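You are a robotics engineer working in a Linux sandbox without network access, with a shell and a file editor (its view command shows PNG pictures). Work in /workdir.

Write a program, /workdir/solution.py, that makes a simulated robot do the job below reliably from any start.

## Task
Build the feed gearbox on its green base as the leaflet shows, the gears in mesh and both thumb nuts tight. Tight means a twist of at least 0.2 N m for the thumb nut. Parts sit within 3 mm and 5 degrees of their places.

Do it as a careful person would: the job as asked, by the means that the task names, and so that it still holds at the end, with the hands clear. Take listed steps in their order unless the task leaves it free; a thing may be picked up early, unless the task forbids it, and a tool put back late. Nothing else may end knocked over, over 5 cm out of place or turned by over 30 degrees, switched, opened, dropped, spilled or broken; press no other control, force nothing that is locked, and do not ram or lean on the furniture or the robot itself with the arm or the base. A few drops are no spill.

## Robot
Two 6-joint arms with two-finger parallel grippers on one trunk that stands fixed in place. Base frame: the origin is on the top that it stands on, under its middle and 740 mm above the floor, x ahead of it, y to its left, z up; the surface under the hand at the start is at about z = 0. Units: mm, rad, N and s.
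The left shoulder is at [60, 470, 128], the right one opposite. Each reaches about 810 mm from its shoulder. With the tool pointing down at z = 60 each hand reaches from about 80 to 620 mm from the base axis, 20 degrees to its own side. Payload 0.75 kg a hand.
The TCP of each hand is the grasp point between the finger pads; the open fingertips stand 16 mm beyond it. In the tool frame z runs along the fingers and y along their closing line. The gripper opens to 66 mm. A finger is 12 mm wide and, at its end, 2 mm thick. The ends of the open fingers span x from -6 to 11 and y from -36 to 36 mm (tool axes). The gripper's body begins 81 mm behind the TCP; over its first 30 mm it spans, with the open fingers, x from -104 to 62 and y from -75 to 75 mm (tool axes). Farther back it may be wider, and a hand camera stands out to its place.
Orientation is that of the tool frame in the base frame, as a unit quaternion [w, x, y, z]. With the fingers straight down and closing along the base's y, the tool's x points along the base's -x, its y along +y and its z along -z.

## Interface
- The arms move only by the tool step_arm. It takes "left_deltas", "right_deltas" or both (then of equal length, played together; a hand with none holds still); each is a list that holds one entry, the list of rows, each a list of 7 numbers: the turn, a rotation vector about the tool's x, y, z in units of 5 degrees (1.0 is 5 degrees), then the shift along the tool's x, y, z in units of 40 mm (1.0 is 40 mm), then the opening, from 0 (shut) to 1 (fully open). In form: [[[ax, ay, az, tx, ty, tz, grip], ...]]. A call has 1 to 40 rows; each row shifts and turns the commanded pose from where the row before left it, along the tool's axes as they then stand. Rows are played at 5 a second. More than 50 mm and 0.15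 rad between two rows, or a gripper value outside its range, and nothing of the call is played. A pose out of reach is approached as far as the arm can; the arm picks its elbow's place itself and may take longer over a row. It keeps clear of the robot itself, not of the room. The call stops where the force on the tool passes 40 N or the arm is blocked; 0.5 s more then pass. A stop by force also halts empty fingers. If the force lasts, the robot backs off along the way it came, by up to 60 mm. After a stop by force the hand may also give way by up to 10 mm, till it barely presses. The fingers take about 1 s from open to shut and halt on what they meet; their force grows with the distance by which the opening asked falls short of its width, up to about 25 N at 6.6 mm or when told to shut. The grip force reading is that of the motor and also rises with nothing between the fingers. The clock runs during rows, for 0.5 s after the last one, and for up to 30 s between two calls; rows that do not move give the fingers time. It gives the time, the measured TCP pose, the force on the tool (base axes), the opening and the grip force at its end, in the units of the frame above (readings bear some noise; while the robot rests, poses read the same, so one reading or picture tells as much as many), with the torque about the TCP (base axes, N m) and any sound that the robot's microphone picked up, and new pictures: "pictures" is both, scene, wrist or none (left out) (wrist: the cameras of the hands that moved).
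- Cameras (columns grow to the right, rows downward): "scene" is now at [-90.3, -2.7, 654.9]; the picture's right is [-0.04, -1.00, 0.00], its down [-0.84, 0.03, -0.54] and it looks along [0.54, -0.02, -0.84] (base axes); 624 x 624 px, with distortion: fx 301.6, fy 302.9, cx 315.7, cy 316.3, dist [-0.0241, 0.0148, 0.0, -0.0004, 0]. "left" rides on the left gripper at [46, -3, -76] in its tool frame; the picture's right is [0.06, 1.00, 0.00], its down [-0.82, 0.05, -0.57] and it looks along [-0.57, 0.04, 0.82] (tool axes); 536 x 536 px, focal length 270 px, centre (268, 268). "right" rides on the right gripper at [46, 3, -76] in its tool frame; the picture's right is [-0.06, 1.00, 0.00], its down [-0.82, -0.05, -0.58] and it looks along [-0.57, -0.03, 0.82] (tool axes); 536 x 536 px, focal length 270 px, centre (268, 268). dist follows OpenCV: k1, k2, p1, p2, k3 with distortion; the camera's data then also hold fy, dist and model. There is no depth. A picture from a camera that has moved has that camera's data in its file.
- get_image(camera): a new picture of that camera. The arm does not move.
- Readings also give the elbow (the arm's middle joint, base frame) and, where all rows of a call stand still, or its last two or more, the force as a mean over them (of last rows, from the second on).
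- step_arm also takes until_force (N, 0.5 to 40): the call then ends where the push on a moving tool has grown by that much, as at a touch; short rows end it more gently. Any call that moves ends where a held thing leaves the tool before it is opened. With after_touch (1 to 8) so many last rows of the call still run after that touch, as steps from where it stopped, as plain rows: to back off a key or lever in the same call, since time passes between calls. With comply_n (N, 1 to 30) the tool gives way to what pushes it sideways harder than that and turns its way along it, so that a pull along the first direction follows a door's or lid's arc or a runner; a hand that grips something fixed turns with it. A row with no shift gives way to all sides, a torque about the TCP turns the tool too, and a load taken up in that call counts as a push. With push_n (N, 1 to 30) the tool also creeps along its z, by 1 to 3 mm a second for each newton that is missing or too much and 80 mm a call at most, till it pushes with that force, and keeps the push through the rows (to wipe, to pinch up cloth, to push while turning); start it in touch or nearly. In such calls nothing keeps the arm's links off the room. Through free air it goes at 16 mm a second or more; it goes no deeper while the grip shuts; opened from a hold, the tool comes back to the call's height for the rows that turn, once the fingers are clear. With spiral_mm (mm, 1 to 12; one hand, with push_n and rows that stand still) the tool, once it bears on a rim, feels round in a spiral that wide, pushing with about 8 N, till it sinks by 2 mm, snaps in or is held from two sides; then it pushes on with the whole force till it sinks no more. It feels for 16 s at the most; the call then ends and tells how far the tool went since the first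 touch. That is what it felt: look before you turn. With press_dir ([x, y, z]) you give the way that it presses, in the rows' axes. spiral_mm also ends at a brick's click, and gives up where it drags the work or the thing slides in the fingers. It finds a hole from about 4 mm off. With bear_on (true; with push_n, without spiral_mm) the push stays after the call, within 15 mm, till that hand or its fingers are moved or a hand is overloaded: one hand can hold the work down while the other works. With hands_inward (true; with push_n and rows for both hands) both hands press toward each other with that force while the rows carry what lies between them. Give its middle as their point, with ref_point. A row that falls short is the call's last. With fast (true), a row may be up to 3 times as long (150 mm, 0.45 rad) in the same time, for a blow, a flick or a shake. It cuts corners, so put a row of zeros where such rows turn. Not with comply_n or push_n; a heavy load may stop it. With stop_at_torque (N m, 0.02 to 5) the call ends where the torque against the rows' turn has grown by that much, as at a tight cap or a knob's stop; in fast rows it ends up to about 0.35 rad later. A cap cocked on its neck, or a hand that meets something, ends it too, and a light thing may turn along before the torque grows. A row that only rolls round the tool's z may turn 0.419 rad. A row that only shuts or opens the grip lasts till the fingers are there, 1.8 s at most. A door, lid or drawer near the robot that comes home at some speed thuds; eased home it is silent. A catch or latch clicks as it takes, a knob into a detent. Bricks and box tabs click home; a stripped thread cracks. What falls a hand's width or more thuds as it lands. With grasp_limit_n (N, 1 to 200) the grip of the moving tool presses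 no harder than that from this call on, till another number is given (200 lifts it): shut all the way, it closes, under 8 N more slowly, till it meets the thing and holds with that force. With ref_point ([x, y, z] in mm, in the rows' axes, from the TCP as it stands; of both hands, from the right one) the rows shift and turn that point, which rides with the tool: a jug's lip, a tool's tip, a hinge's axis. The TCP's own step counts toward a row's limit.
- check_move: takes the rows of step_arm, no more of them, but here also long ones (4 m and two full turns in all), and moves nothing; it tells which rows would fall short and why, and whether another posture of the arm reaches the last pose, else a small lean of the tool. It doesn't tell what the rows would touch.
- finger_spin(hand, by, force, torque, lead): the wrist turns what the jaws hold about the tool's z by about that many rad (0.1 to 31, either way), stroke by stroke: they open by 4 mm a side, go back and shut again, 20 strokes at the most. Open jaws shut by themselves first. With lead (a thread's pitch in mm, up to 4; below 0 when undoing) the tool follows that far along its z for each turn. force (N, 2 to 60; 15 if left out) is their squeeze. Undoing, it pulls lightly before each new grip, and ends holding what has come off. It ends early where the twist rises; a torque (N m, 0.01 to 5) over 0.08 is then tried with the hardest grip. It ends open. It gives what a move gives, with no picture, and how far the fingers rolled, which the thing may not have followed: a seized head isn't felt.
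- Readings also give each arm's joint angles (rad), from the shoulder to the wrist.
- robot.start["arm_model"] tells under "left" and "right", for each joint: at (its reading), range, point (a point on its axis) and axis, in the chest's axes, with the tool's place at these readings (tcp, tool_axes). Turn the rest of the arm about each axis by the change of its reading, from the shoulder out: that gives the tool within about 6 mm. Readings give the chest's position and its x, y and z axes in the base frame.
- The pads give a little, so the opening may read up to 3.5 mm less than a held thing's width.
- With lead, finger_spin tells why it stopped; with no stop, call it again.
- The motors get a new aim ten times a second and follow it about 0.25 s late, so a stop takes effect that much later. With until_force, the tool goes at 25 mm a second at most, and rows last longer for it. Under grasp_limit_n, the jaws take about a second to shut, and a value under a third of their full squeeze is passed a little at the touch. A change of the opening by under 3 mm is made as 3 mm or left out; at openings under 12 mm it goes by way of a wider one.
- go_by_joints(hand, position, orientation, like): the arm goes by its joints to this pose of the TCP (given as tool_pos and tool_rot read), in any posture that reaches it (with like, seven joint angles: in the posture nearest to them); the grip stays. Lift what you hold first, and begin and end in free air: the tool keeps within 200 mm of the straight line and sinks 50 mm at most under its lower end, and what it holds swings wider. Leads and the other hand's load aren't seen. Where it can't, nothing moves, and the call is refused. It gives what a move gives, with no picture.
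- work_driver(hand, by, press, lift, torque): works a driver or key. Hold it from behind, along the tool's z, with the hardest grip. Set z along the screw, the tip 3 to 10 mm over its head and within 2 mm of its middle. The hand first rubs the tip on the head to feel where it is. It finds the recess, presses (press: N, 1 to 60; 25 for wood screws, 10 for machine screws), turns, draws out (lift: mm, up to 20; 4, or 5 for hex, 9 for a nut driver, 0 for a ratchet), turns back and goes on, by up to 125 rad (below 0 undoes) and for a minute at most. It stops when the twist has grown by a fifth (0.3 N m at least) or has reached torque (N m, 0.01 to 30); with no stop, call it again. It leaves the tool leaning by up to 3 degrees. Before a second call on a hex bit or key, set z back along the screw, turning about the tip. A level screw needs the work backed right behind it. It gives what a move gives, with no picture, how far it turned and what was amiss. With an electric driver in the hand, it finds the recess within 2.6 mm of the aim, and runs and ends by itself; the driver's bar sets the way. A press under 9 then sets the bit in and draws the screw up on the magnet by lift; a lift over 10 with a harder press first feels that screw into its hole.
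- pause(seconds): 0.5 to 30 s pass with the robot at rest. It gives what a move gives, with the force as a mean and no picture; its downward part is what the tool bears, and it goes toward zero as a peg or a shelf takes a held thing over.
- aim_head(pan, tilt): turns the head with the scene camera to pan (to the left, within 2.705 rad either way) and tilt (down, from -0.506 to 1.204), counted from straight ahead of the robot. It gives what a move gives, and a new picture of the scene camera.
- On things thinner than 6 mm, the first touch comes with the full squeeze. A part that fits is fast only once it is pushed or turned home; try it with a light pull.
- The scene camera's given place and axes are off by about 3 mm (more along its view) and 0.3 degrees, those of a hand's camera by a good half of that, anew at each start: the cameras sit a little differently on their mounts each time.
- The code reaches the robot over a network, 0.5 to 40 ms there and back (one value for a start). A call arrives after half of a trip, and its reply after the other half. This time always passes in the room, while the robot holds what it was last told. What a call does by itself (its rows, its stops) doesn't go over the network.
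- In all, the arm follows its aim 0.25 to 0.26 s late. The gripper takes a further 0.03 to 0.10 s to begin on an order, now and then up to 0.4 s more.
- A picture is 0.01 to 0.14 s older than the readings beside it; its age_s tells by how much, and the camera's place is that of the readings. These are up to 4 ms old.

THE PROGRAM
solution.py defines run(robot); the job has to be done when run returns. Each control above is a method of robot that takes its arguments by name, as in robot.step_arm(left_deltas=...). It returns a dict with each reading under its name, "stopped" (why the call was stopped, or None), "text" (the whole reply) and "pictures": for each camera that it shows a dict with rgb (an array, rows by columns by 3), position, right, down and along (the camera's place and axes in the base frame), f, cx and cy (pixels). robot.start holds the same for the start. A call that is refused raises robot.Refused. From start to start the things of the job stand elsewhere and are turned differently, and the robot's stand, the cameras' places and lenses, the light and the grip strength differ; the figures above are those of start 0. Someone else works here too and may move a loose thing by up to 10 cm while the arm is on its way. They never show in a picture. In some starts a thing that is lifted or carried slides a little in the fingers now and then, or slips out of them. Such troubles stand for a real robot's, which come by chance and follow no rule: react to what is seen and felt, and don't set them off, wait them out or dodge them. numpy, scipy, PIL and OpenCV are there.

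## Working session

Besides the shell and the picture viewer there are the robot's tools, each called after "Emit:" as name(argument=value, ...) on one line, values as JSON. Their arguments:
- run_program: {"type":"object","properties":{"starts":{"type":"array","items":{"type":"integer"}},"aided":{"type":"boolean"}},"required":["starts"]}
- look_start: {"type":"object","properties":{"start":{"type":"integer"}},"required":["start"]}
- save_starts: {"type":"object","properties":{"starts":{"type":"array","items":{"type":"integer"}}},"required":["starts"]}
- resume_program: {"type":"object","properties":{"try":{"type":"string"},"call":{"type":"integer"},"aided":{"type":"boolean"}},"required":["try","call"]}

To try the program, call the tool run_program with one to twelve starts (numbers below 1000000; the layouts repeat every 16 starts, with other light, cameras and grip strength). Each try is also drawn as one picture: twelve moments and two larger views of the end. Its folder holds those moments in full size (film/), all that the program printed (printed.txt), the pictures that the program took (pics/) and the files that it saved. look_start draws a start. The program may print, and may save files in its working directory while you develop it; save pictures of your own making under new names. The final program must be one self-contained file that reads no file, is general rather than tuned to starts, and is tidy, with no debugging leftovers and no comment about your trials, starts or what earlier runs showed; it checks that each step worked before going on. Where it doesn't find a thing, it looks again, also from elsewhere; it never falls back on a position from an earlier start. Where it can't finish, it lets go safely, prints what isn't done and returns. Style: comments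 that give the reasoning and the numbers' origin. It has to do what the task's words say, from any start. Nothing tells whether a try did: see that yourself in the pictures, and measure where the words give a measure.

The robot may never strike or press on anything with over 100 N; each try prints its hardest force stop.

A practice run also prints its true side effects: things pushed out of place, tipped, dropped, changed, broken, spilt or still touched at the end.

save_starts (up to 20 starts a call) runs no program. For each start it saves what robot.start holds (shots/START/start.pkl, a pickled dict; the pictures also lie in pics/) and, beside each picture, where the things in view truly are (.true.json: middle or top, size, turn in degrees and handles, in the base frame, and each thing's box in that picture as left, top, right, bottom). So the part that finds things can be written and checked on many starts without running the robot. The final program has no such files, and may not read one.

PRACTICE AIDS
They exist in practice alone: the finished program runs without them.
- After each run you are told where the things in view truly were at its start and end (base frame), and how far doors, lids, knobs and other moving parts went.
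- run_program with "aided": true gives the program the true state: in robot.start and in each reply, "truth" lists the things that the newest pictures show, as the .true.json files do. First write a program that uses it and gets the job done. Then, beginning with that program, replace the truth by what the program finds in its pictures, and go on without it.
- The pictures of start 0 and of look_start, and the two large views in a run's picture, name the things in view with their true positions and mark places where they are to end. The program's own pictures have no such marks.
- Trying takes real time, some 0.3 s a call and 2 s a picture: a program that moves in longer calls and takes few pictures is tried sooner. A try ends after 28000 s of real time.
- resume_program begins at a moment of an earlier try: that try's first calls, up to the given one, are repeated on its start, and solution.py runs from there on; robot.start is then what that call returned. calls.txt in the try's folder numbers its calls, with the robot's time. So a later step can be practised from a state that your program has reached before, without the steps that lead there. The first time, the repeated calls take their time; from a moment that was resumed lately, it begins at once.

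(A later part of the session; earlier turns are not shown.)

```bash
cd /workdir; wc -l src/*.py dev/*.py; cat src/p1_geometry.py
```

```text
  230 src/p1_geometry.py
  171 src/p2_vision.py
   58 src/p3_parts.py
  265 src/p4_arm.py
   71 src/p5_room.py
  123 src/p6_survey.py
  167 src/p7_bench.py
    8 dev/aid.py
   11 dev/dry.py
   31 dev/ev.py
    9 dev/fake.py
   25 dev/lib.py
   16 dev/mktruth.py
   14 dev/mont.py
    4 dev/s1.py
   22 dev/tr.py
   61 dev/xl.py
 1286 total
import itertools

import cv2
import numpy as np
from scipy import ndimage
from scipy.optimize import least_squares
from scipy.spatial.transform import Rotation

# ======================================================================================
# Poses: 4 x 4 matrices in mm. A small change is six numbers: shift, then rotation vector.
# ======================================================================================

DEG = np.pi / 180
UP = np.array([0.0, 0.0, 1.0])


def turn(vector):
    return cv2.Rodrigues(np.asarray(vector, float))[0]


def turn_vector(matrix):
    return Rotation.from_matrix(matrix).as_rotvec()


def pose(position=(0, 0, 0), axes=None):
    result = np.eye(4)
    result[:3, 3] = position
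    if axes is not None:
        result[:3, :3] = axes
    return result


def upright(position, yaw=0.0):
    return pose(position, turn([0, 0, yaw]))


def inverse(frame):
    return pose(-frame[:3, :3].T @ frame[:3, 3], frame[:3, :3].T)


def carry(frame, points):
    return np.asarray(points, float) @ frame[:3, :3].T + frame[:3, 3]


def shifted(frame, shift):
    return pose(frame[:3, 3] + shift, frame[:3, :3])


def changed(frame, change, pivot=None):
    """The frame after a small change, which turns it about the pivot (its origin if none)."""
    pivot = frame[:3, 3] if pivot is None else pivot
    spin = turn(change[3:])
    return pose(pivot + spin @ (frame[:3, 3] - pivot) + change[:3], spin @ frame[:3, :3])


def change_between(start, end, pivot=None):
    pivot = start[:3, 3] if pivot is None else pivot
    spin = end[:3, :3] @ start[:3, :3].T
    return np.r_[end[:3, 3] - pivot - spin @ (start[:3, 3] - pivot), turn_vector(spin)]


def square_axes(matrix):
    """The rotation nearest to a matrix whose entries were rounded."""
    left, _, right = np.linalg.svd(np.asarray(matrix, float))
    return left @ right


def unit(vector):
    return vector / np.maximum(np.linalg.norm(vector, axis=-1, keepdims=True), 1e-9)


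def swing(start, end):
    """The shortest rotation that takes one direction to another."""
    axis = np.cross(unit(start), unit(end))
    return turn(unit(axis) * np.arctan2(np.linalg.norm(axis), unit(start) @ unit(end)))


def yaw_of(frame):
    return np.arctan2(frame[1, 0], frame[0, 0])


def lean_of(frame):
    return np.arccos(np.clip(frame[2, 2], -1, 1))


def wrap(angle, period=2 * np.pi):
    return (angle + period / 2) % period - period / 2


def heading(angle):
    return np.array([np.cos(angle), np.sin(angle), 0.0])


def hand_axes(yaw, tilt=0.0):
    """Fingers down, the hand camera looking along the yaw, the fingertips tilted that way."""
    return turn([0, 0, yaw]) @ turn([0, -tilt, 0]) @ np.diag([-1.0, 1.0, -1.0])


def spread(shift, angle, axes=None):
    """Covariance of a small change from its standard deviations (mm, degrees) along axes."""
    sigma = np.r_[np.broadcast_to(shift, 3), np.broadcast_to(angle, 3) * DEG]
    both = np.kron(np.eye(2), np.eye(3) if axes is None else axes)
    return both @ np.diag(sigma ** 2) @ both.T


# ======================================================================================
# Shapes: the edges that a camera sees of a thing, and the solids that hide or obstruct.
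# Each stands on z = 0 of its own frame. Sizes were measured in hand-camera pictures.
# ======================================================================================

class Shape:
    def __init__(self, teeth=0):
        self.points = np.zeros((0, 3))
        self.tangents = np.zeros((0, 3))
        self.barrels = []   # x, y, radius, bottom, top: their outline depends on the view
        self.rounds = []    # x, y, core radius, outer radius, bottom, top
        self.boxes = []     # x, y, half length in x, in y, bottom, top
        self.teeth = teeth

    def edge(self, points, tangents):
        self.points = np.vstack([self.points, points])
        self.tangents = np.vstack([self.tangents, unit(np.asarray(tangents, float))])
        return self

    def line(self, start, end, step=4.0):
        start, end = np.array(start, float), np.array(end, float)
        count = max(1, round(np.linalg.norm(end - start) / step))
        along = (np.arange(count)[:, None] + 0.5) / count
        return self.edge(start + along * (end - start), np.tile(end - start, (count, 1)))

    def ring(self, radius, z, x=0.0, y=0.0, first=0.0, sweep=2 * np.pi, step=1.6):
        count = max(2, round(radius * sweep / step))
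        angle = first + (np.arange(count) + 0.5) * sweep / count
        cos, sin = np.cos(angle), np.sin(angle)
        return self.edge(np.c_[x + radius * cos, y + radius * sin, np.full(count, z)],
                         np.c_[-sin, cos, np.zeros(count)])

    def barrel(self, radius, bottom, top, x=0.0, y=0.0):
        self.barrels.append((x, y, radius, bottom, top))
        self.rounds.append((x, y, radius, radius, bottom, top))
        return self

    def cylinder(self, radius, bottom, top, x=0.0, y=0.0):
        return self.barrel(radius, bottom, top, x, y).ring(radius, top, x, y).ring(radius, bottom, x, y)

    def outline(self, half_x, half_y, corner, z, step=4.0):
        """A rectangle with round corners."""
        x, y = half_x - corner, half_y - corner
        for k, (side_x, side_y) in enumerate([(1, 1), (-1, 1), (-1, -1), (1, -1)]):
            self.ring(corner, z, side_x * x, side_y * y, k * np.pi / 2, np.pi / 2, 3.0)
        for side in (-1, 1):
            self.line([side * half_x, -y, z], [side * half_x, y, z], step)
            self.line([-x, side * half_y, z], [x, side * half_y, z], step)
        return self

    def box(self, half_x, half_y, bottom, top, x=0.0, y=0.0):
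        self.boxes.append((x, y, half_x, half_y, bottom, top))
        return self

    def wheel(self, teeth, bottom, top, first=0.0):
        """A spur wheel of module 2, so that its pitch radius in mm equals its number of teeth."""
        flank = np.array([[teeth - 2.3, 1.15, top], [teeth - 0.3, 1.3, top], [teeth + 1.9, 0.4, top]])
        for k in range(teeth):
            angle = first + 2 * np.pi * k / teeth
            for side in (1, -1):
                corners = flank * [1, side, 1] @ turn([0, 0, angle]).T
                self.edge((corners[1:] + corners[:-1]) / 2, corners[1:] - corners[:-1])
            self.ring(teeth - 2.5, top, first=angle + 0.7 * np.pi / teeth, sweep=0.6 * np.pi / teeth)
        self.rounds.append((0, 0, teeth - 2.5, teeth + 2, bottom, top))
        return self

    def edges(self, eye):
        """Points and tangents of all edges, for a camera at this place in the shape's frame."""
        points, tangents = [self.points], [self.tangents]
        for x, y, radius, bottom, top in self.barrels:
            distance = np.hypot(eye[0] - x, eye[1] - y)
            if distance < 1.3 * radius:
                continue
            count = max(2, round((top - bottom) * distance / np.linalg.norm(eye - [x, y, top]) / 1.6))
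            heights = bottom + (top - bottom) * (np.arange(count)[:, None] + 0.5) / count
            for side in (-1, 1):
                angle = np.arctan2(eye[1] - y, eye[0] - x) + side * np.arccos(radius / distance)
                points.append([x, y, 0] + radius * heading(angle) + heights * UP)
                tangents.append(np.tile(UP, (count, 1)))
        return np.vstack(points), np.vstack(tangents)

    def hides(self, points, eye, margin):
        """Which points the solids hide from the eye. The margin widens them; a shape that is
        tested against its own edges gets a negative one, and then teeth do not count."""
        ray = eye - points
        ray[np.abs(ray) < 1e-6] = 1e-6
        hidden = np.zeros(len(points), bool)

        def span(axis, low, high):
            ends = (np.array([[low], [high]]) - points[:, axis]) / ray[:, axis]
            return np.maximum(ends.min(0), 0), np.minimum(ends.max(0), 1)

        for x, y, core, outer, bottom, top in self.rounds:
            enter, leave = span(2, bottom + 0.3, top - 0.3)
            offset, flat = points[:, :2] - [x, y], ray[:, :2]
            nearest = np.clip(-(offset * flat).sum(1) / (flat ** 2).sum(1), enter, leave)
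            miss = np.linalg.norm(offset + nearest[:, None] * flat, axis=1)
            hidden |= (enter < leave) & (miss < (core if margin < 0 else outer) + margin)
        for x, y, half_x, half_y, bottom, top in self.boxes:
            spans = np.array([span(0, x - half_x - margin, x + half_x + margin),
                              span(1, y - half_y - margin, y + half_y + margin),
                              span(2, bottom + 0.3, top - 0.3)])
            hidden |= spans[:, 0].max(0) < spans[:, 1].min(0)
        return hidden

    def corners(self):
        """Points round the top and bottom of every solid."""
        rims = [[x, y, z] + outer * heading(angle) for x, y, _, outer, *levels in self.rounds
                for z in levels for angle in np.arange(12) * np.pi / 6]
        sides = [[x + along * half_x, y + side * half_y, z] for x, y, half_x, half_y, *levels in self.boxes
                 for z in levels for side in (-1, 0, 1) for along in np.linspace(-1, 1, 15)]
        return np.array(rims + sides)

    def distance(self, points):
        """Distance from each point to the nearest solid, negative inside."""
        nearest = np.full(len(points), np.inf)
        for solid, is_round in [(s, True) for s in self.rounds] + [(s, False) for s in self.boxes]:
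            x, y, first, second, bottom, top = solid
            offset = points[:, :2] - [x, y]
            sideways = (np.linalg.norm(offset, axis=1, keepdims=True) - second if is_round
                        else np.abs(offset) - [first, second])
            beyond = np.c_[sideways, np.abs(points[:, 2] - (bottom + top) / 2) - (top - bottom) / 2]
            nearest = np.minimum(nearest, np.linalg.norm(np.maximum(beyond, 0), axis=1)
                                 + np.minimum(beyond.max(1), 0))
        return nearest
```

```bash
cd /workdir; cat src/p2_vision.py src/p3_parts.py
```

```text
# ======================================================================================
# Pictures: a shape is found by sliding its projected edges over the picture, and then
# measured by moving its pose until those edges lie on the picture's.
# ======================================================================================

class View:
    """A picture with the pose of its camera."""

    def __init__(self, picture, camera=None):
        self.picture = picture
        self.rgb = np.asarray(picture["rgb"])[..., :3].astype(np.float32)
        self.size = np.array(self.rgb.shape[1::-1])
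        self.focal = np.array([picture["f"], picture.get("fy") or picture["f"]])
        self.centre = np.array([picture["cx"], picture["cy"]]) - 0.5
        self.dist = picture.get("dist")
        self.camera = camera if camera is not None else pose(
            picture["position"], square_axes(np.transpose([picture[k] for k in ("right", "down", "along")])))
        self.blind = np.zeros(self.rgb.shape[:2], bool)
        # The root evens out the contrast of dark and bright parts; the scale undoes exposure.
        level = np.sqrt(self.rgb * (150 / max(np.percentile(self.rgb.max(2), 80), 30)) + 8)
        red, green, blue = cv2.split(cv2.GaussianBlur(level, (0, 0), 0.8))
        self.layers = cv2.merge([(red + green + blue) / 3, 1.5 * (red - green), green - blue])
        across, down = (cv2.Sobel(self.layers, cv2.CV_32F, k, 1 - k, scale=1 / 8) for k in (1, 0))
        xx, yy, xy = (across ** 2).sum(2), (down ** 2).sum(2), (across * down).sum(2)
        # Gradients under `faint` are grain and wood figure. Above it only their direction
        # counts, stored as cosine and sine of twice the angle, as the sign is not known.
        self.faint = 0.08 + 1.5 * np.sqrt(np.percentile(xx + yy, 40))
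        self.directions = cv2.merge([xx - yy, 2 * xy]) / (xx + yy + self.faint ** 2)[..., None]

    def project(self, points):
        local = carry(inverse(self.camera), points)
        flat = local[..., :2] / np.maximum(local[..., 2:], 1.0)
        if self.dist is not None:
            k1, k2, p1, p2, k3 = self.dist
            x, y = flat[..., 0], flat[..., 1]
            r2 = np.minimum(x * x + y * y, 4.0)
            radial = 1 + r2 * (k1 + r2 * (k2 + r2 * k3))
            flat = np.stack([x * radial + 2 * p1 * x * y + p2 * (r2 + 2 * x * x),
                             y * radial + 2 * p2 * x * y + p1 * (r2 + 2 * y * y)], -1)
        return flat * self.focal + self.centre

    def on_level(self, pixels, z):
        """Where the rays of these pixels meet the level z."""
        flat = (np.asarray(pixels, float) - self.centre) / self.focal
        if self.dist is not None:
            flat = cv2.undistortPoints(flat.reshape(-1, 1, 2), np.eye(3),
                                       np.array(self.dist, float)).reshape(flat.shape)
        rays = np.concatenate([flat, np.ones_like(flat[..., :1])], -1) @ self.camera[:3, :3].T
        return self.camera[:3, 3] + rays * (z - self.camera[2, 3]) / np.minimum(rays[..., 2:], -1e-3)

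    def shows(self, pixels):
        inside = ((pixels > 4) & (pixels < self.size - 5)).all(-1)
        index = np.clip(np.round(pixels), 0, self.size - 1).astype(int)
        return inside & ~self.blind[index[..., 1], index[..., 0]]

    def sample(self, image, pixels):
        grid = np.asarray(pixels, np.float32).reshape(len(pixels), -1, 2)
        values = cv2.remap(image, grid, None, cv2.INTER_LINEAR, borderMode=cv2.BORDER_REPLICATE)
        return values.reshape(np.shape(pixels)[:-1] + image.shape[2:])

    def visible_edges(self, shape, frame, others=(), masked=True):
        """The shape's edges in sight, in its own frame. `others` are (shape, pose) pairs."""
        eye = self.camera[:3, 3]
        points, tangents = shape.edges(carry(inverse(frame), eye))
        keep = ~shape.hides(points, carry(inverse(frame), eye), -0.4)
        world = carry(frame, points)
        for other, place in others:
            keep &= ~other.hides(carry(inverse(place), world), carry(inverse(place), eye), 1.0)
        if masked:
            keep &= self.shows(self.project(world))
        return points[keep], tangents[keep]

    def normals(self, frame, points, tangents):
        pixels = self.project(carry(frame, points))
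        along = unit(self.project(carry(frame, points + 0.1 * tangents)) - pixels)
        return pixels, np.c_[along[:, 1], -along[:, 0]]

    def agreement(self, frame, points, tangents):
        """How well these edges are borne out: 1 where all are sharp, about 0 on clutter."""
        if len(points) < 8:
            return 0.0
        pixels, normals = self.normals(frame, points, tangents)
        return float((self.sample(self.directions, pixels) * doubled(normals)).sum(1).mean())

    def slide(self, shape, frame, reach, others=()):
        """The best level shift of the pose within `reach` mm, as (agreement, pose)."""
        points, tangents = self.visible_edges(shape, frame, others, masked=False)
        if len(points) < 8:
            return 0.0, frame
        anchor = carry(frame, points.mean(0))
        span = int(np.clip(reach * self.focal[0] / np.linalg.norm(anchor - self.camera[:3, 3]), 1, 70))
        pixels, normals = self.normals(frame, points, tangents)
        field, seen = self.padded_field()
        total, count = np.zeros((2, 2 * span + 1, 2 * span + 1), np.float32)
        inside = ((pixels > -span) & (pixels < self.size + span - 1)).all(1)
        corners = np.round(pixels[inside]).astype(int) + 140 - span
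        for (x, y), (cos, sin) in zip(corners, doubled(normals[inside]).astype(np.float32)):
            window = np.s_[y:y + 2 * span + 1, x:x + 2 * span + 1]
            total += cos * field[0][window] + sin * field[1][window]
            count += seen[window]
        # A thing that is mostly out of sight must not win on a few lucky edges.
        total /= np.maximum(count, 0.5 * len(points))
        y, x = np.unravel_index(total.argmax(), total.shape)
        found = self.on_level(self.project(anchor) + [x - span, y - span], anchor[2])
        return float(total[y, x]), shifted(frame, found - anchor)

    def padded_field(self):
        if not hasattr(self, "field"):
            soft = cv2.GaussianBlur(self.directions, (0, 0), 0.8) * ~self.blind[..., None]
            self.field = ([np.pad(soft[..., k], 140) for k in (0, 1)],
                          np.pad((~self.blind).astype(np.float32), 140))
        return self.field

    def nearest_edges(self, pixels, normals, reach):
        """Offset along each normal to the most likely edge, and how clear that edge is."""
        steps = np.arange(-np.ceil(reach) - 1.5, np.ceil(reach) + 1.6, 0.5)
        values = self.sample(self.layers, pixels[:, None] + steps[:, None] * normals[:, None])
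        slope = np.linalg.norm(values[:, 4:] - values[:, :-4], axis=2) / 2
        steps = steps[3:-3]
        before, peak, after = slope[:, :-2], slope[:, 1:-1], slope[:, 2:]
        clear = peak / (peak + 1.5 * self.faint) * ((peak >= before) & (peak > after))
        best = (clear * np.exp(-0.7 * (steps / reach) ** 2)).argmax(1)
        before, peak, after, clear = (a[np.arange(len(best)), best] for a in (before, peak, after, clear))
        fraction = 0.25 * (before - after) / np.minimum(before - 2 * peak + after, -1e-6)
        offsets = steps[best] + np.clip(fraction, -0.25, 0.25)
        aligned = (self.sample(self.directions, pixels + offsets[:, None] * normals) * doubled(normals)).sum(1)
        return offsets, (clear > 0) * np.clip(aligned, 0, 1)

    def fit(self, shape, start, doubt, others=(), expected=None, pivot=None, reaches=(4, 3, 2, 1.5, 1.5)):
        """Refines a pose. `doubt` is the covariance of the expected pose, about the pivot."""
        expected = start if expected is None else expected
        pivot = expected[:3, 3] if pivot is None else pivot
        stiffness = np.linalg.inv(doubt)
        frame, weight = start, np.zeros((6, 6))
        for reach in reaches:
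            points, tangents = self.visible_edges(shape, frame, others)
            if len(points) < 8:
                return Sighting(frame, 0.0, 0, weight)
            pixels, normals = self.normals(frame, points, tangents)
            offsets, trust = self.nearest_edges(pixels, normals, reach)
            world = carry(frame, points)
            slopes = np.stack([((self.project(world + 0.01 * axis) - pixels) * normals).sum(1) / 0.01
                               for axis in np.eye(3)], 1)
            slopes = np.c_[slopes, np.cross(world - pivot, slopes)]
            away, change = change_between(expected, frame, pivot), np.zeros(6)
            for _ in range(3):
                # Neighbouring samples share their errors, so each counts as good to 0.7 px only.
                weights = trust / (1 + ((offsets - slopes @ change) / (0.3 * reach)) ** 2) / 0.7 ** 2
                weight = slopes.T @ (weights[:, None] * slopes)
                change = np.linalg.solve(weight + stiffness, slopes.T @ (weights * offsets) - stiffness @ away)
            frame = changed(frame, change, pivot)
        return Sighting(frame, self.agreement(frame, points, tangents), len(points), weight)

    def locate(self, shape, expected, doubt, reach, yaws=(0.0,), others=(), reaches=(4, 3, 2, 1.5, 1.5)):
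        """Searches within `reach` mm of the expected pose, turned by each yaw, and measures."""
        turned = [expected @ upright([0, 0, 0], yaw) for yaw in yaws]
        slid = sorted(((*self.slide(shape, frame, reach, others), frame) for frame in turned), key=lambda s: -s[0])
        return max((self.fit(shape, start, doubt, others, frame, start[:3, 3], reaches)
                    for _, start, frame in slid[:3]), key=lambda sighting: sighting.score)


class Sighting:
    """A measured pose, the agreement of its edges, their number and their information matrix."""

    def __init__(self, frame, score, count, weight):
        self.pose, self.score, self.count, self.weight = frame, score, count, weight


def doubled(normals):
    return np.c_[normals[:, 0] ** 2 - normals[:, 1] ** 2, 2 * normals[:, 0] * normals[:, 1]]

# The holes for the shafts lie one centre distance apart, which is the sum of the pitch radii
# (26 + 14 mm) and 0.3 mm of backlash; the posts stand farther out on the same line.
HOLE_PITCH, POST_PITCH = 40.3, 92.0
BASE_TOP, POST_TOP, STUD_TOP = 20.0, 47.5, 69.0
BORE = 6.3
REST_TOP, RACK_TOP, BOARD_TOP = 20.0, 20.0, 10.0
# The rack holds the shafts in one row, 16 mm deep, and the bushes stand in another.
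SLOTS = [(kind, (x, y, z)) for kind, y, z in [("shaft", 32, 4), ("bush", -32, RACK_TOP)] for x in (-56, 0, 56)]
LABEL = np.array([[x, -39.0, BASE_TOP] for x in (-20, 0, 20)])


def base_shape():
    shape = Shape().outline(109.5, 44.5, 10.2, BASE_TOP).box(110, 45, 0, BASE_TOP)
    for x in (-HOLE_PITCH, 0, HOLE_PITCH):
        shape.ring(BORE, BASE_TOP, x, step=1.2)
    for x in (-POST_PITCH, POST_PITCH):
        shape.cylinder(8.9, BASE_TOP, POST_TOP, x).barrel(3.8, POST_TOP, STUD_TOP - 1, x).ring(2.8, STUD_TOP, x)
    for y in (-43.3, -34.9):
        shape.line([-34.3, y, BASE_TOP], [34.3, y, BASE_TOP])
    return shape


def plate_shape():
    shape = Shape().outline(106.6, 17.6, 6, 10).box(107, 18, 0, 10)
    for x, radius in [(-POST_PITCH, 4.5), (-HOLE_PITCH, 9), (0, 9), (HOLE_PITCH, 9), (POST_PITCH, 4.5)]:
        shape.ring(radius, 10, x, step=1.2)
    return shape


def leaflet_shape():
    """A card 420 mm wide and 265 mm high that leans back from its front edge on the x axis."""
    shape = Shape().line([-210, 0, 1], [210, 0, 1], 8)
    for x in (-210, 210):
        shape.line([x, 0, 1], [x, 100, 197], 8)
    for bottom in range(0, 265, 25):
        front = 0.51 * (bottom + 25)
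        shape.box(210, (195 - front) / 2, bottom, min(bottom + 25, 270), y=(195 + front) / 2)
    return shape


SHAPES = {
    "base": base_shape(),
    "plate": plate_shape(),
    "shaft": Shape().barrel(6, 0, 66.8).ring(4.8, 68, step=0.8).ring(6, 66.8, step=1.0),
    "double gear": Shape(26).wheel(26, 0, 12, np.pi / 26).wheel(14, 14, 26).ring(BORE, 26, step=1.0),
    "pinion": Shape(14).wheel(14, 0, 12).barrel(10, 12, 26).ring(10, 26).ring(BORE, 26, step=1.0),
    "output gear": Shape(26).wheel(26, 0, 12, np.pi / 26).ring(BORE, 12, step=1.0),
    "collar": Shape().cylinder(9.5, 0, 14).ring(BORE, 14, step=1.0),
    "bush": Shape().cylinder(11.5, 10, 20).barrel(8.5, 0, 10).ring(BORE, 20, step=1.0),
    "nut": Shape().cylinder(13.2, 5, 17).barrel(8, 0, 5).ring(4.3, 17, step=1.0),
    "rack": Shape().outline(85, 60, 4, 20).box(85, 60, 0, 20),
    "board": Shape().outline(105, 75, 4, 10).box(105, 75, 0, 10),
    "rest": Shape().box(80, 28, 0, 20),
    "leaflet": leaflet_shape(),
    "pole": Shape().barrel(58, 0, 45).barrel(45, 45, 130, -5).barrel(40, 130, 260, -35).barrel(40, 260, 400, -65),
    "foot": Shape().barrel(108, 0, 20).barrel(70, 20, 170).box(90, 70, 0, 70, x=-110),
}
```

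```bash
cd /workdir; cat src/p4_arm.py src/p5_room.py
```

```text
# ======================================================================================
# The hand, in the tool frame. A finger's points give y from the face of its pad outward;
# they were measured in the hand camera's pictures, the body is that of the data sheet.
# ======================================================================================

FULL_GAP = 66.0
TIP = np.array([2.5, 0.0, 16.0])    # the middle between the fingertips
FINGER_EDGES = np.array([[(5.5, -0.06, 16), (-1, -0.06, 16)], [(-2.71, 0.26, 12.6), (-21.73, 5.58, -39.4)],
                         [(9.09, 2.54, 12.6), (16.19, 20.14, -24.4)]])
FINGER_OUTLINE = np.array([(7.5, 2, 16), (7.5, 0, 16), (-2, 0, 16), (-22, 5.6, -40), (-30, 7.5, -62),
                           (-30, 90, -62), (30, 60, -50), (16.2, 20.1, -24.4)])


def both_fingers(points, gap):
    return [(points + [0, gap / 2, 0]) * [1, side, 1] for side in (1, -1)]


def finger_shape(gap):
    shape = Shape()
    for start, end in np.vstack(both_fingers(FINGER_EDGES, gap)):
        shape.line(start, end, 1.5)
    return shape


def hand_points(gap):
    """Points on the fingers, the body with its camera and the wrist, and the room each needs:
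    little at the fingertips, which are set with care, and more where the points lie wide apart."""
    finger = [(x, y, 16 - h) for h in (0, 5, 11, 18, 27, 38, 52, 66, 82)
              for x in np.linspace(-3 - 0.36 * h, 8 + 0.3 * h, 3 + h // 30) for y in (0.09 * h, 2 + 0.48 * h)]
    body = [(x, y, z) for x in np.linspace(-104, 62, 9) for y in np.linspace(-75, 75, 7) for z in (-81, -111)
            if z == -81 or abs(y) == 75 or x in (-104, 62)]
    camera = [(x, y, -68) for x in (40, 66) for y in (-20, 0, 20)]
    wrist = [(55 * np.cos(a), 55 * np.sin(a), z) for a in np.arange(8) * np.pi / 4 for z in (-150, -190, -235)]
    points = np.vstack(both_fingers(np.array(finger), gap) + [body, camera, wrist])
    return points, np.interp(points[:, 2], [-68, -50, 16], [8, 3, 1])


# ======================================================================================
# An arm: where it truly is for what it reads, and how to bring it to a true pose.
# ======================================================================================

JOINTS = [0, 1, 3, 4, 5, 6]         # the readings list a seventh joint that never moves


class Arm:
    # Errors that are calibrated, with their expected sizes: the joints' zeros (rad), their
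    # bending under gravity (rad per N m), the foot's place and the camera's mount (mm, rad).
    ZEROS, BENDS, FOOT, MOUNT = np.s_[:6], np.s_[6:12], np.s_[12:15], np.s_[15:]
    SIZES = np.r_[[2.5 * DEG] * 6, [0.003] * 6, 5, 5, 1.5, [2.0] * 3, [0.2 * DEG] * 3]

    def __init__(self, robot, side):
        self.robot, self.side = robot, side
        model, chest = robot.start["arm_model"][side], np.array(robot.start["chest position"])
        self.zero = np.array(model["at"])[JOINTS]
        self.limits = np.array(model["range"])[JOINTS].T
        self.origins = np.array(model["point"])[JOINTS] + chest
        self.axes = unit(np.array(model["axis"])[JOINTS])
        self.rest = pose(model["tcp"] + chest, square_axes(np.transpose(model["tool_axes"])))
        self.shoulder = self.origins[1]
        self.mount = pose([46, -3 if side == "left" else 3, -76],
                          (inverse(self.rest) @ View(robot.start["pictures"][side]).camera)[:3, :3])
        self.usual, self.sizes = np.zeros(len(self.SIZES)), self.SIZES.copy()
        self.errors = self.usual.copy()
        self.sightings = []
        self.opening = FULL_GAP
        self.slack = np.zeros(6)
        self.note(robot.start)
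        self.command = self.chain(self.angles)[0]

    # ---------------------------------------------------------------- kinematics

    def chain(self, angles):
        """Tool poses, and the joints' origins and axes, for one set of angles or many."""
        turns = np.asarray(angles) - self.zero
        frame = np.broadcast_to(np.eye(4), turns.shape[:-1] + (4, 4))
        origins, axes = [], []
        for k, (origin, axis) in enumerate(zip(self.origins, self.axes)):
            origins.append(frame[..., :3, :3] @ origin + frame[..., :3, 3])
            axes.append(frame[..., :3, :3] @ axis)
            twist = np.zeros((4, 4))
            twist[:3, :3], twist[:3, 3] = np.cross(np.eye(3), axis), np.cross(origin, axis)
            angle = turns[..., k, None, None]
            frame = frame @ (np.eye(4) + np.sin(angle) * twist + (1 - np.cos(angle)) * (twist @ twist))
        return frame @ self.rest, np.stack(origins, -2), np.stack(axes, -2)

    def jacobian(self, angles):
        tool, origins, axes = self.chain(angles)
        return tool, np.concatenate([np.cross(axes, tool[..., None, :3, 3] - origins), axes], -1).swapaxes(-1, -2)

    def solve(self, targets, guess=None):
        """Joint angles for tool poses, elbow up, and whether they get there."""
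        if guess is None:
            # Waist toward the target, a middle reach, and the roll that gives the target's yaw.
            waist = self.bearing(targets[..., :3, 3]) - self.bearing(self.rest[:3, 3])
            yaw = np.arctan2(-targets[..., 0, 1], targets[..., 1, 1])
            guess = np.tile([0, 0.4, 1.2, 0, 1.4, 0], waist.shape + (1,))
            guess[..., 0] = self.zero[0] + waist * self.axes[0, 2]
            guess[..., 5] = wrap(self.zero[5] + (yaw - waist) * self.axes[5, 2])
        angles = np.array(np.broadcast_to(guess, targets.shape[:-2] + (6,)))
        scale = np.array([1, 1, 1, 200, 200, 200])
        for _ in range(20):
            tool, slopes = self.jacobian(angles)
            spin = np.cross(tool[..., :3, :3], targets[..., :3, :3], axis=-2).sum(-1) / 2
            miss = np.concatenate([targets[..., :3, 3] - tool[..., :3, 3], spin], -1) * scale
            if np.abs(miss).max() < 0.005:
                break
            slopes = (slopes * scale[:, None]).swapaxes(-1, -2)
            step = np.linalg.solve(slopes @ slopes.swapaxes(-1, -2) + 25 * np.eye(6), slopes @ miss[..., None])[..., 0]
            angles += step / np.maximum(np.abs(step).max(-1, keepdims=True) / 0.4, 1)
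        return angles, np.abs(miss).max(-1) < 0.5

    def bearing(self, points):
        return np.arctan2(points[..., 1] - self.shoulder[1], points[..., 0] - self.shoulder[0])

    def loads(self, angles):
        """Gravity's torque on each joint (N m), from rough masses at elbow, wrist and hand."""
        tool, origins, axes = self.chain(angles)
        hand = tool[..., :3, 3] - 100 * tool[..., :3, 2]
        torque = np.zeros(np.shape(angles))
        for place, newtons, joints in [(origins[..., 2, :], 8, 2), (origins[..., 4, :], 7, 4), (hand, 8, 6)]:
            torque[..., :joints] -= newtons / 1000 * np.cross(axes, place[..., None, :] - origins)[..., :joints, 2]
        return torque

    # ---------------------------------------------------------------- calibration

    def true_tool(self, angles, errors=None):
        errors = self.errors if errors is None else errors
        tool = self.chain(angles + errors[self.ZEROS] + errors[self.BENDS] * self.loads(angles))[0]
        tool[..., :3, 3] += errors[self.FOOT]
        return tool

    def true_mount(self, errors=None):
        return changed(self.mount, (self.errors if errors is None else errors)[self.MOUNT])

    def angles_for(self, targets, guess=None):
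        """What the joints have to read for the tool to be truly at these poses."""
        targets = np.array(targets)
        targets[..., :3, 3] -= self.errors[self.FOOT]
        angles, reached = self.solve(targets, guess)
        return angles - self.errors[self.ZEROS] - self.errors[self.BENDS] * self.loads(angles), reached

    @property
    def tool(self):
        return self.true_tool(self.angles)

    def learn(self, view, sighting, frame, doubt):
        """Refits the errors, with a new sighting of a thing whose pose is known within `doubt`."""
        lever = np.eye(6)
        lever[:3, 3:] = np.cross(np.eye(3), view.camera[:3, 3] - sighting.pose[:3, 3])
        # Play in the gears leaves about 0.4 mm and 0.1 degrees that no calibration explains.
        covariance = np.linalg.inv(sighting.weight + 1e-3 * np.eye(6)) + doubt + lever @ spread(0.4, 0.1) @ lever.T
        self.sightings.append((self.angles, inverse(view.camera) @ sighting.pose, frame,
                               np.linalg.inv(np.linalg.cholesky(covariance))))
        self.refit()

    def refit(self):
        angles, seen, known, whiten = (np.array(column) for column in zip(*self.sightings))

        def misfit(scaled):
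            errors = self.usual + scaled * self.sizes
            found = self.true_tool(angles, errors) @ self.true_mount(errors) @ seen
            miss = np.c_[found[:, :3, 3] - known[:, :3, 3],
                         turn_vector(found[:, :3, :3] @ known[:, :3, :3].swapaxes(1, 2))]
            return np.r_[scaled, (whiten @ miss[..., None]).ravel()]

        start = (self.errors - self.usual) / self.sizes
        self.errors = self.usual + self.sizes * least_squares(misfit, start, loss="soft_l1", f_scale=3).x

    def set_mount(self, change):
        self.usual[self.MOUNT], self.sizes[self.MOUNT] = change, np.r_[[0.4] * 3, [0.15 * DEG] * 3]
        self.refit()

    def check_mount(self, view):
        """Where this picture of the open fingers puts the camera in the tool frame."""
        fingers = View(view.picture, self.mount)
        found = fingers.fit(finger_shape(self.gap), np.eye(4), spread(2.0, 0.17), pivot=self.mount[:3, 3],
                            reaches=(8, 6, 4, 3, 2, 1.5))
        return change_between(self.mount, inverse(found.pose) @ self.mount), found.score

    # ---------------------------------------------------------------- moving

    def note(self, reply):
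        self.reply = reply
        w, x, y, z = reply[self.side + "_tool_rot"]
        read = pose(reply[self.side + "_tool_pos"], Rotation.from_quat([x, y, z, w]).as_matrix())
        # The pose is read more finely than the joints, so the angles are worked back from it.
        self.angles = self.solve(read, np.array(reply[self.side + "_joint angles"])[JOINTS])[0]
        self.gap = reply[self.side + "_finger_gap"]
        return reply

    def play(self, commands, **options):
        """Sends commanded poses as rows, 40 to a call, until they are done or stopped."""
        for first in range(0, len(commands), 40):
            rows = []
            for command in commands[first:first + 40]:
                step = inverse(self.command) @ command
                rows.append([*(turn_vector(step[:3, :3]) / (5 * DEG)).tolist(), *(step[:3, 3] / 40).tolist(),
                             float(self.opening / FULL_GAP)])
                self.command = command
            last = first + 40 >= len(commands)
            call = options if last else {k: v for k, v in options.items() if k != "pictures"}
            reply = self.note(self.robot.step_arm(**{self.side + "_deltas": [rows]}, **call))
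            if reply["stopped"]:
                break
        return reply

    def dead_band(self, angles):
        """How far each joint's command has to lead it to overcome its friction (rad)."""
        reach = np.hypot(*(self.chain(angles)[0][:2, 3] - self.shoulder[:2]))
        return np.array([4.5, 1.5 + 0.019 * reach, 7.5, 2, 2, 4]) / 1000

    def follow(self, path, rest=1, **options):
        """Moves the joints through these readings. The command keeps the lead that it has now
        against gravity, and crosses a joint's dead band where that joint turns back."""
        lead = self.solve(self.command, self.angles)[0] - self.angles - self.slack
        commands, before = [], self.angles
        for angles in path:
            band = self.dead_band(angles)
            self.slack = np.clip(self.slack + 15 * (angles - before), -band, band)
            commands.append(self.chain(angles + lead + self.slack)[0])
            before = angles
        return self.play(self.in_steps(commands) + commands[-1:] * rest, **options)

    def in_steps(self, commands):
        """Divides what is too long for a row (50 mm, 0.15 rad)."""
        result = [self.command]
        for command in commands:
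            start, change = result[-1], change_between(result[-1], command)
            count = int(max(np.linalg.norm(change[:3]) / 48, np.linalg.norm(change[3:]) / 0.145)) + 1
            result += [changed(start, change * (k + 1) / count) for k in range(count)]
        return result[1:]

    def line(self, target, step=25.0, start=None):
        """Readings along a straight line to a true pose, `step` mm a row."""
        start = self.angles if start is None else start
        first = self.true_tool(start)
        change = change_between(first, target)
        count = int(max(np.linalg.norm(change[:3]), 300 * np.linalg.norm(change[3:])) / step) + 1
        return self.angles_for([changed(first, change * (k + 1) / count) for k in range(count)], start)[0]

    def arc(self, start, end):
        """Readings for a sweep by the joints, with the height changing evenly."""
        first, last = self.true_tool(start), self.true_tool(end)
        count = int(max(np.linalg.norm(last[:3, 3] - first[:3, 3]) / 36, np.abs(end - start).max() / 0.125)) + 1
        share = np.arange(1, count + 1) / count
        angles = start + share[:, None] * (end - start)
        tools = self.true_tool(angles)
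        tools[:, 2, 3] = first[2, 3] + share * (last[2, 3] - first[2, 3])
        level, reached = self.angles_for(tools, angles)
        return np.where(reached[:, None], level, angles)

    def look(self):
        """The hand camera's picture, taken with the last move if there is one."""
        picture = (self.reply.get("pictures") or {}).get(self.side)
        if picture is None or self.reply is self.robot.start:
            picture = self.robot.get_image(camera=self.side)["pictures"][self.side]
        view = View(picture, self.true_mount())
        blind = np.zeros(view.blind.shape, np.uint8)
        cv2.fillPoly(blind, [view.project(outline).astype(np.int32)
                             for outline in both_fingers(FINGER_OUTLINE, self.gap)], 1)
        view.blind = cv2.dilate(blind, np.ones((7, 7), np.uint8)) > 0
        view.camera = self.tool @ view.camera
        return view


# ======================================================================================
# The room that the hands move in: what stands where, and routes that keep clear of it.
# ======================================================================================

class Thing:
    def __init__(self, kind, frame, kinds=None):
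        self.kind, self.pose, self.shape = kind, frame, SHAPES[kind]
        self.kinds = kinds or (kind,)       # what it may be, as long as no hand camera has seen it
        self.size = np.linalg.norm(self.shape.corners(), axis=1).max()


def clearance(things, points):
    """Distance of each point from the nearest thing or the table, up to 40 mm."""
    flat = points.reshape(-1, 3)
    nearest = np.minimum(flat[:, 2], 40.0)
    for thing in things:
        close = ((flat - thing.pose[:3, 3]) ** 2).sum(1) < (thing.size + 40) ** 2
        if close.any():
            nearest[close] = np.minimum(nearest[close], thing.shape.distance(carry(inverse(thing.pose), flat[close])))
    return nearest.reshape(points.shape[:-1])


def room_for_hand(things, tools, gap, load=None):
    """The least room to spare (mm) for the hand, and the points of its load, at each tool pose."""
    points, needs = hand_points(gap)
    if load is not None:
        points, needs = np.vstack([points, load]), np.r_[needs, np.ones(len(load))]
    return (clearance(things, points @ tools[..., :3, :3].swapaxes(-1, -2) + tools[..., None, :3, 3]) - needs).min(-1)


def within_reach(arm, tools):
    """Readings for these true poses, and whether they keep off the joints' limits, the
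    stretched elbow and the straight wrist, where the arm can't be steered."""
    angles, reached = arm.angles_for(tools)
    inside = ((angles > arm.limits[0] + 0.15) & (angles < arm.limits[1] - 0.15)).all(-1)
    return angles, reached & inside & (angles[..., 2] > 0.45) & (angles[..., 4] > 0.3)


def route(arm, things, goal, load=None):
    """Readings that lead to the goal's: straight across if that is clear by 15 mm (or by
    what the ends have), else by way of points that lie higher or nearer to the shoulder."""
    ends = arm.true_tool(np.array([arm.angles, goal]))
    spare = room_for_hand(things, ends, arm.gap, load)
    best = None
    for height, farthest in [(0, 900), (110, 900), (150, 900), (150, 500), (200, 450), (200, 330), (280, 330)]:
        vias = ends.copy()
        outward = (vias[:, :3, 3] - arm.shoulder) * [1, 1, 0]
        vias[:, :3, 3] -= unit(outward) * np.maximum(np.linalg.norm(outward, axis=1, keepdims=True) - farthest, 0)
        vias[:, 2, 3] = np.maximum(vias[:, 2, 3], height)
        (first, last), reached = arm.angles_for(vias, np.array([arm.angles, goal]))
        if not reached.all():
            continue
        legs = [leg for leg in [(arm.angles, first), (first, last), (last, goal)] if np.abs(leg[1] - leg[0]).max() > 1e-3]
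        path = np.vstack([arm.arc(*leg) for leg in legs] or [goal])
        fine = np.vstack([path, (path + np.vstack([arm.angles, path[:-1]])) / 2])
        tools = arm.true_tool(fine)
        away = np.linalg.norm(tools[:, None, :3, 3] - ends[:, :3, 3], axis=2)
        lack = (np.minimum((spare + 0.2 * away).min(1) - 2, 15) - room_for_hand(things, tools, arm.gap, load)).max()
        if best is None or lack < best[0]:
            best = lack, path
        if lack <= 0:
            break
    if best is None or best[0] > 8:
        raise Trouble(f"the {arm.side} hand has no clear way")
    return best[1]


class Trouble(Exception):
    """Something that a step could not overcome."""
```

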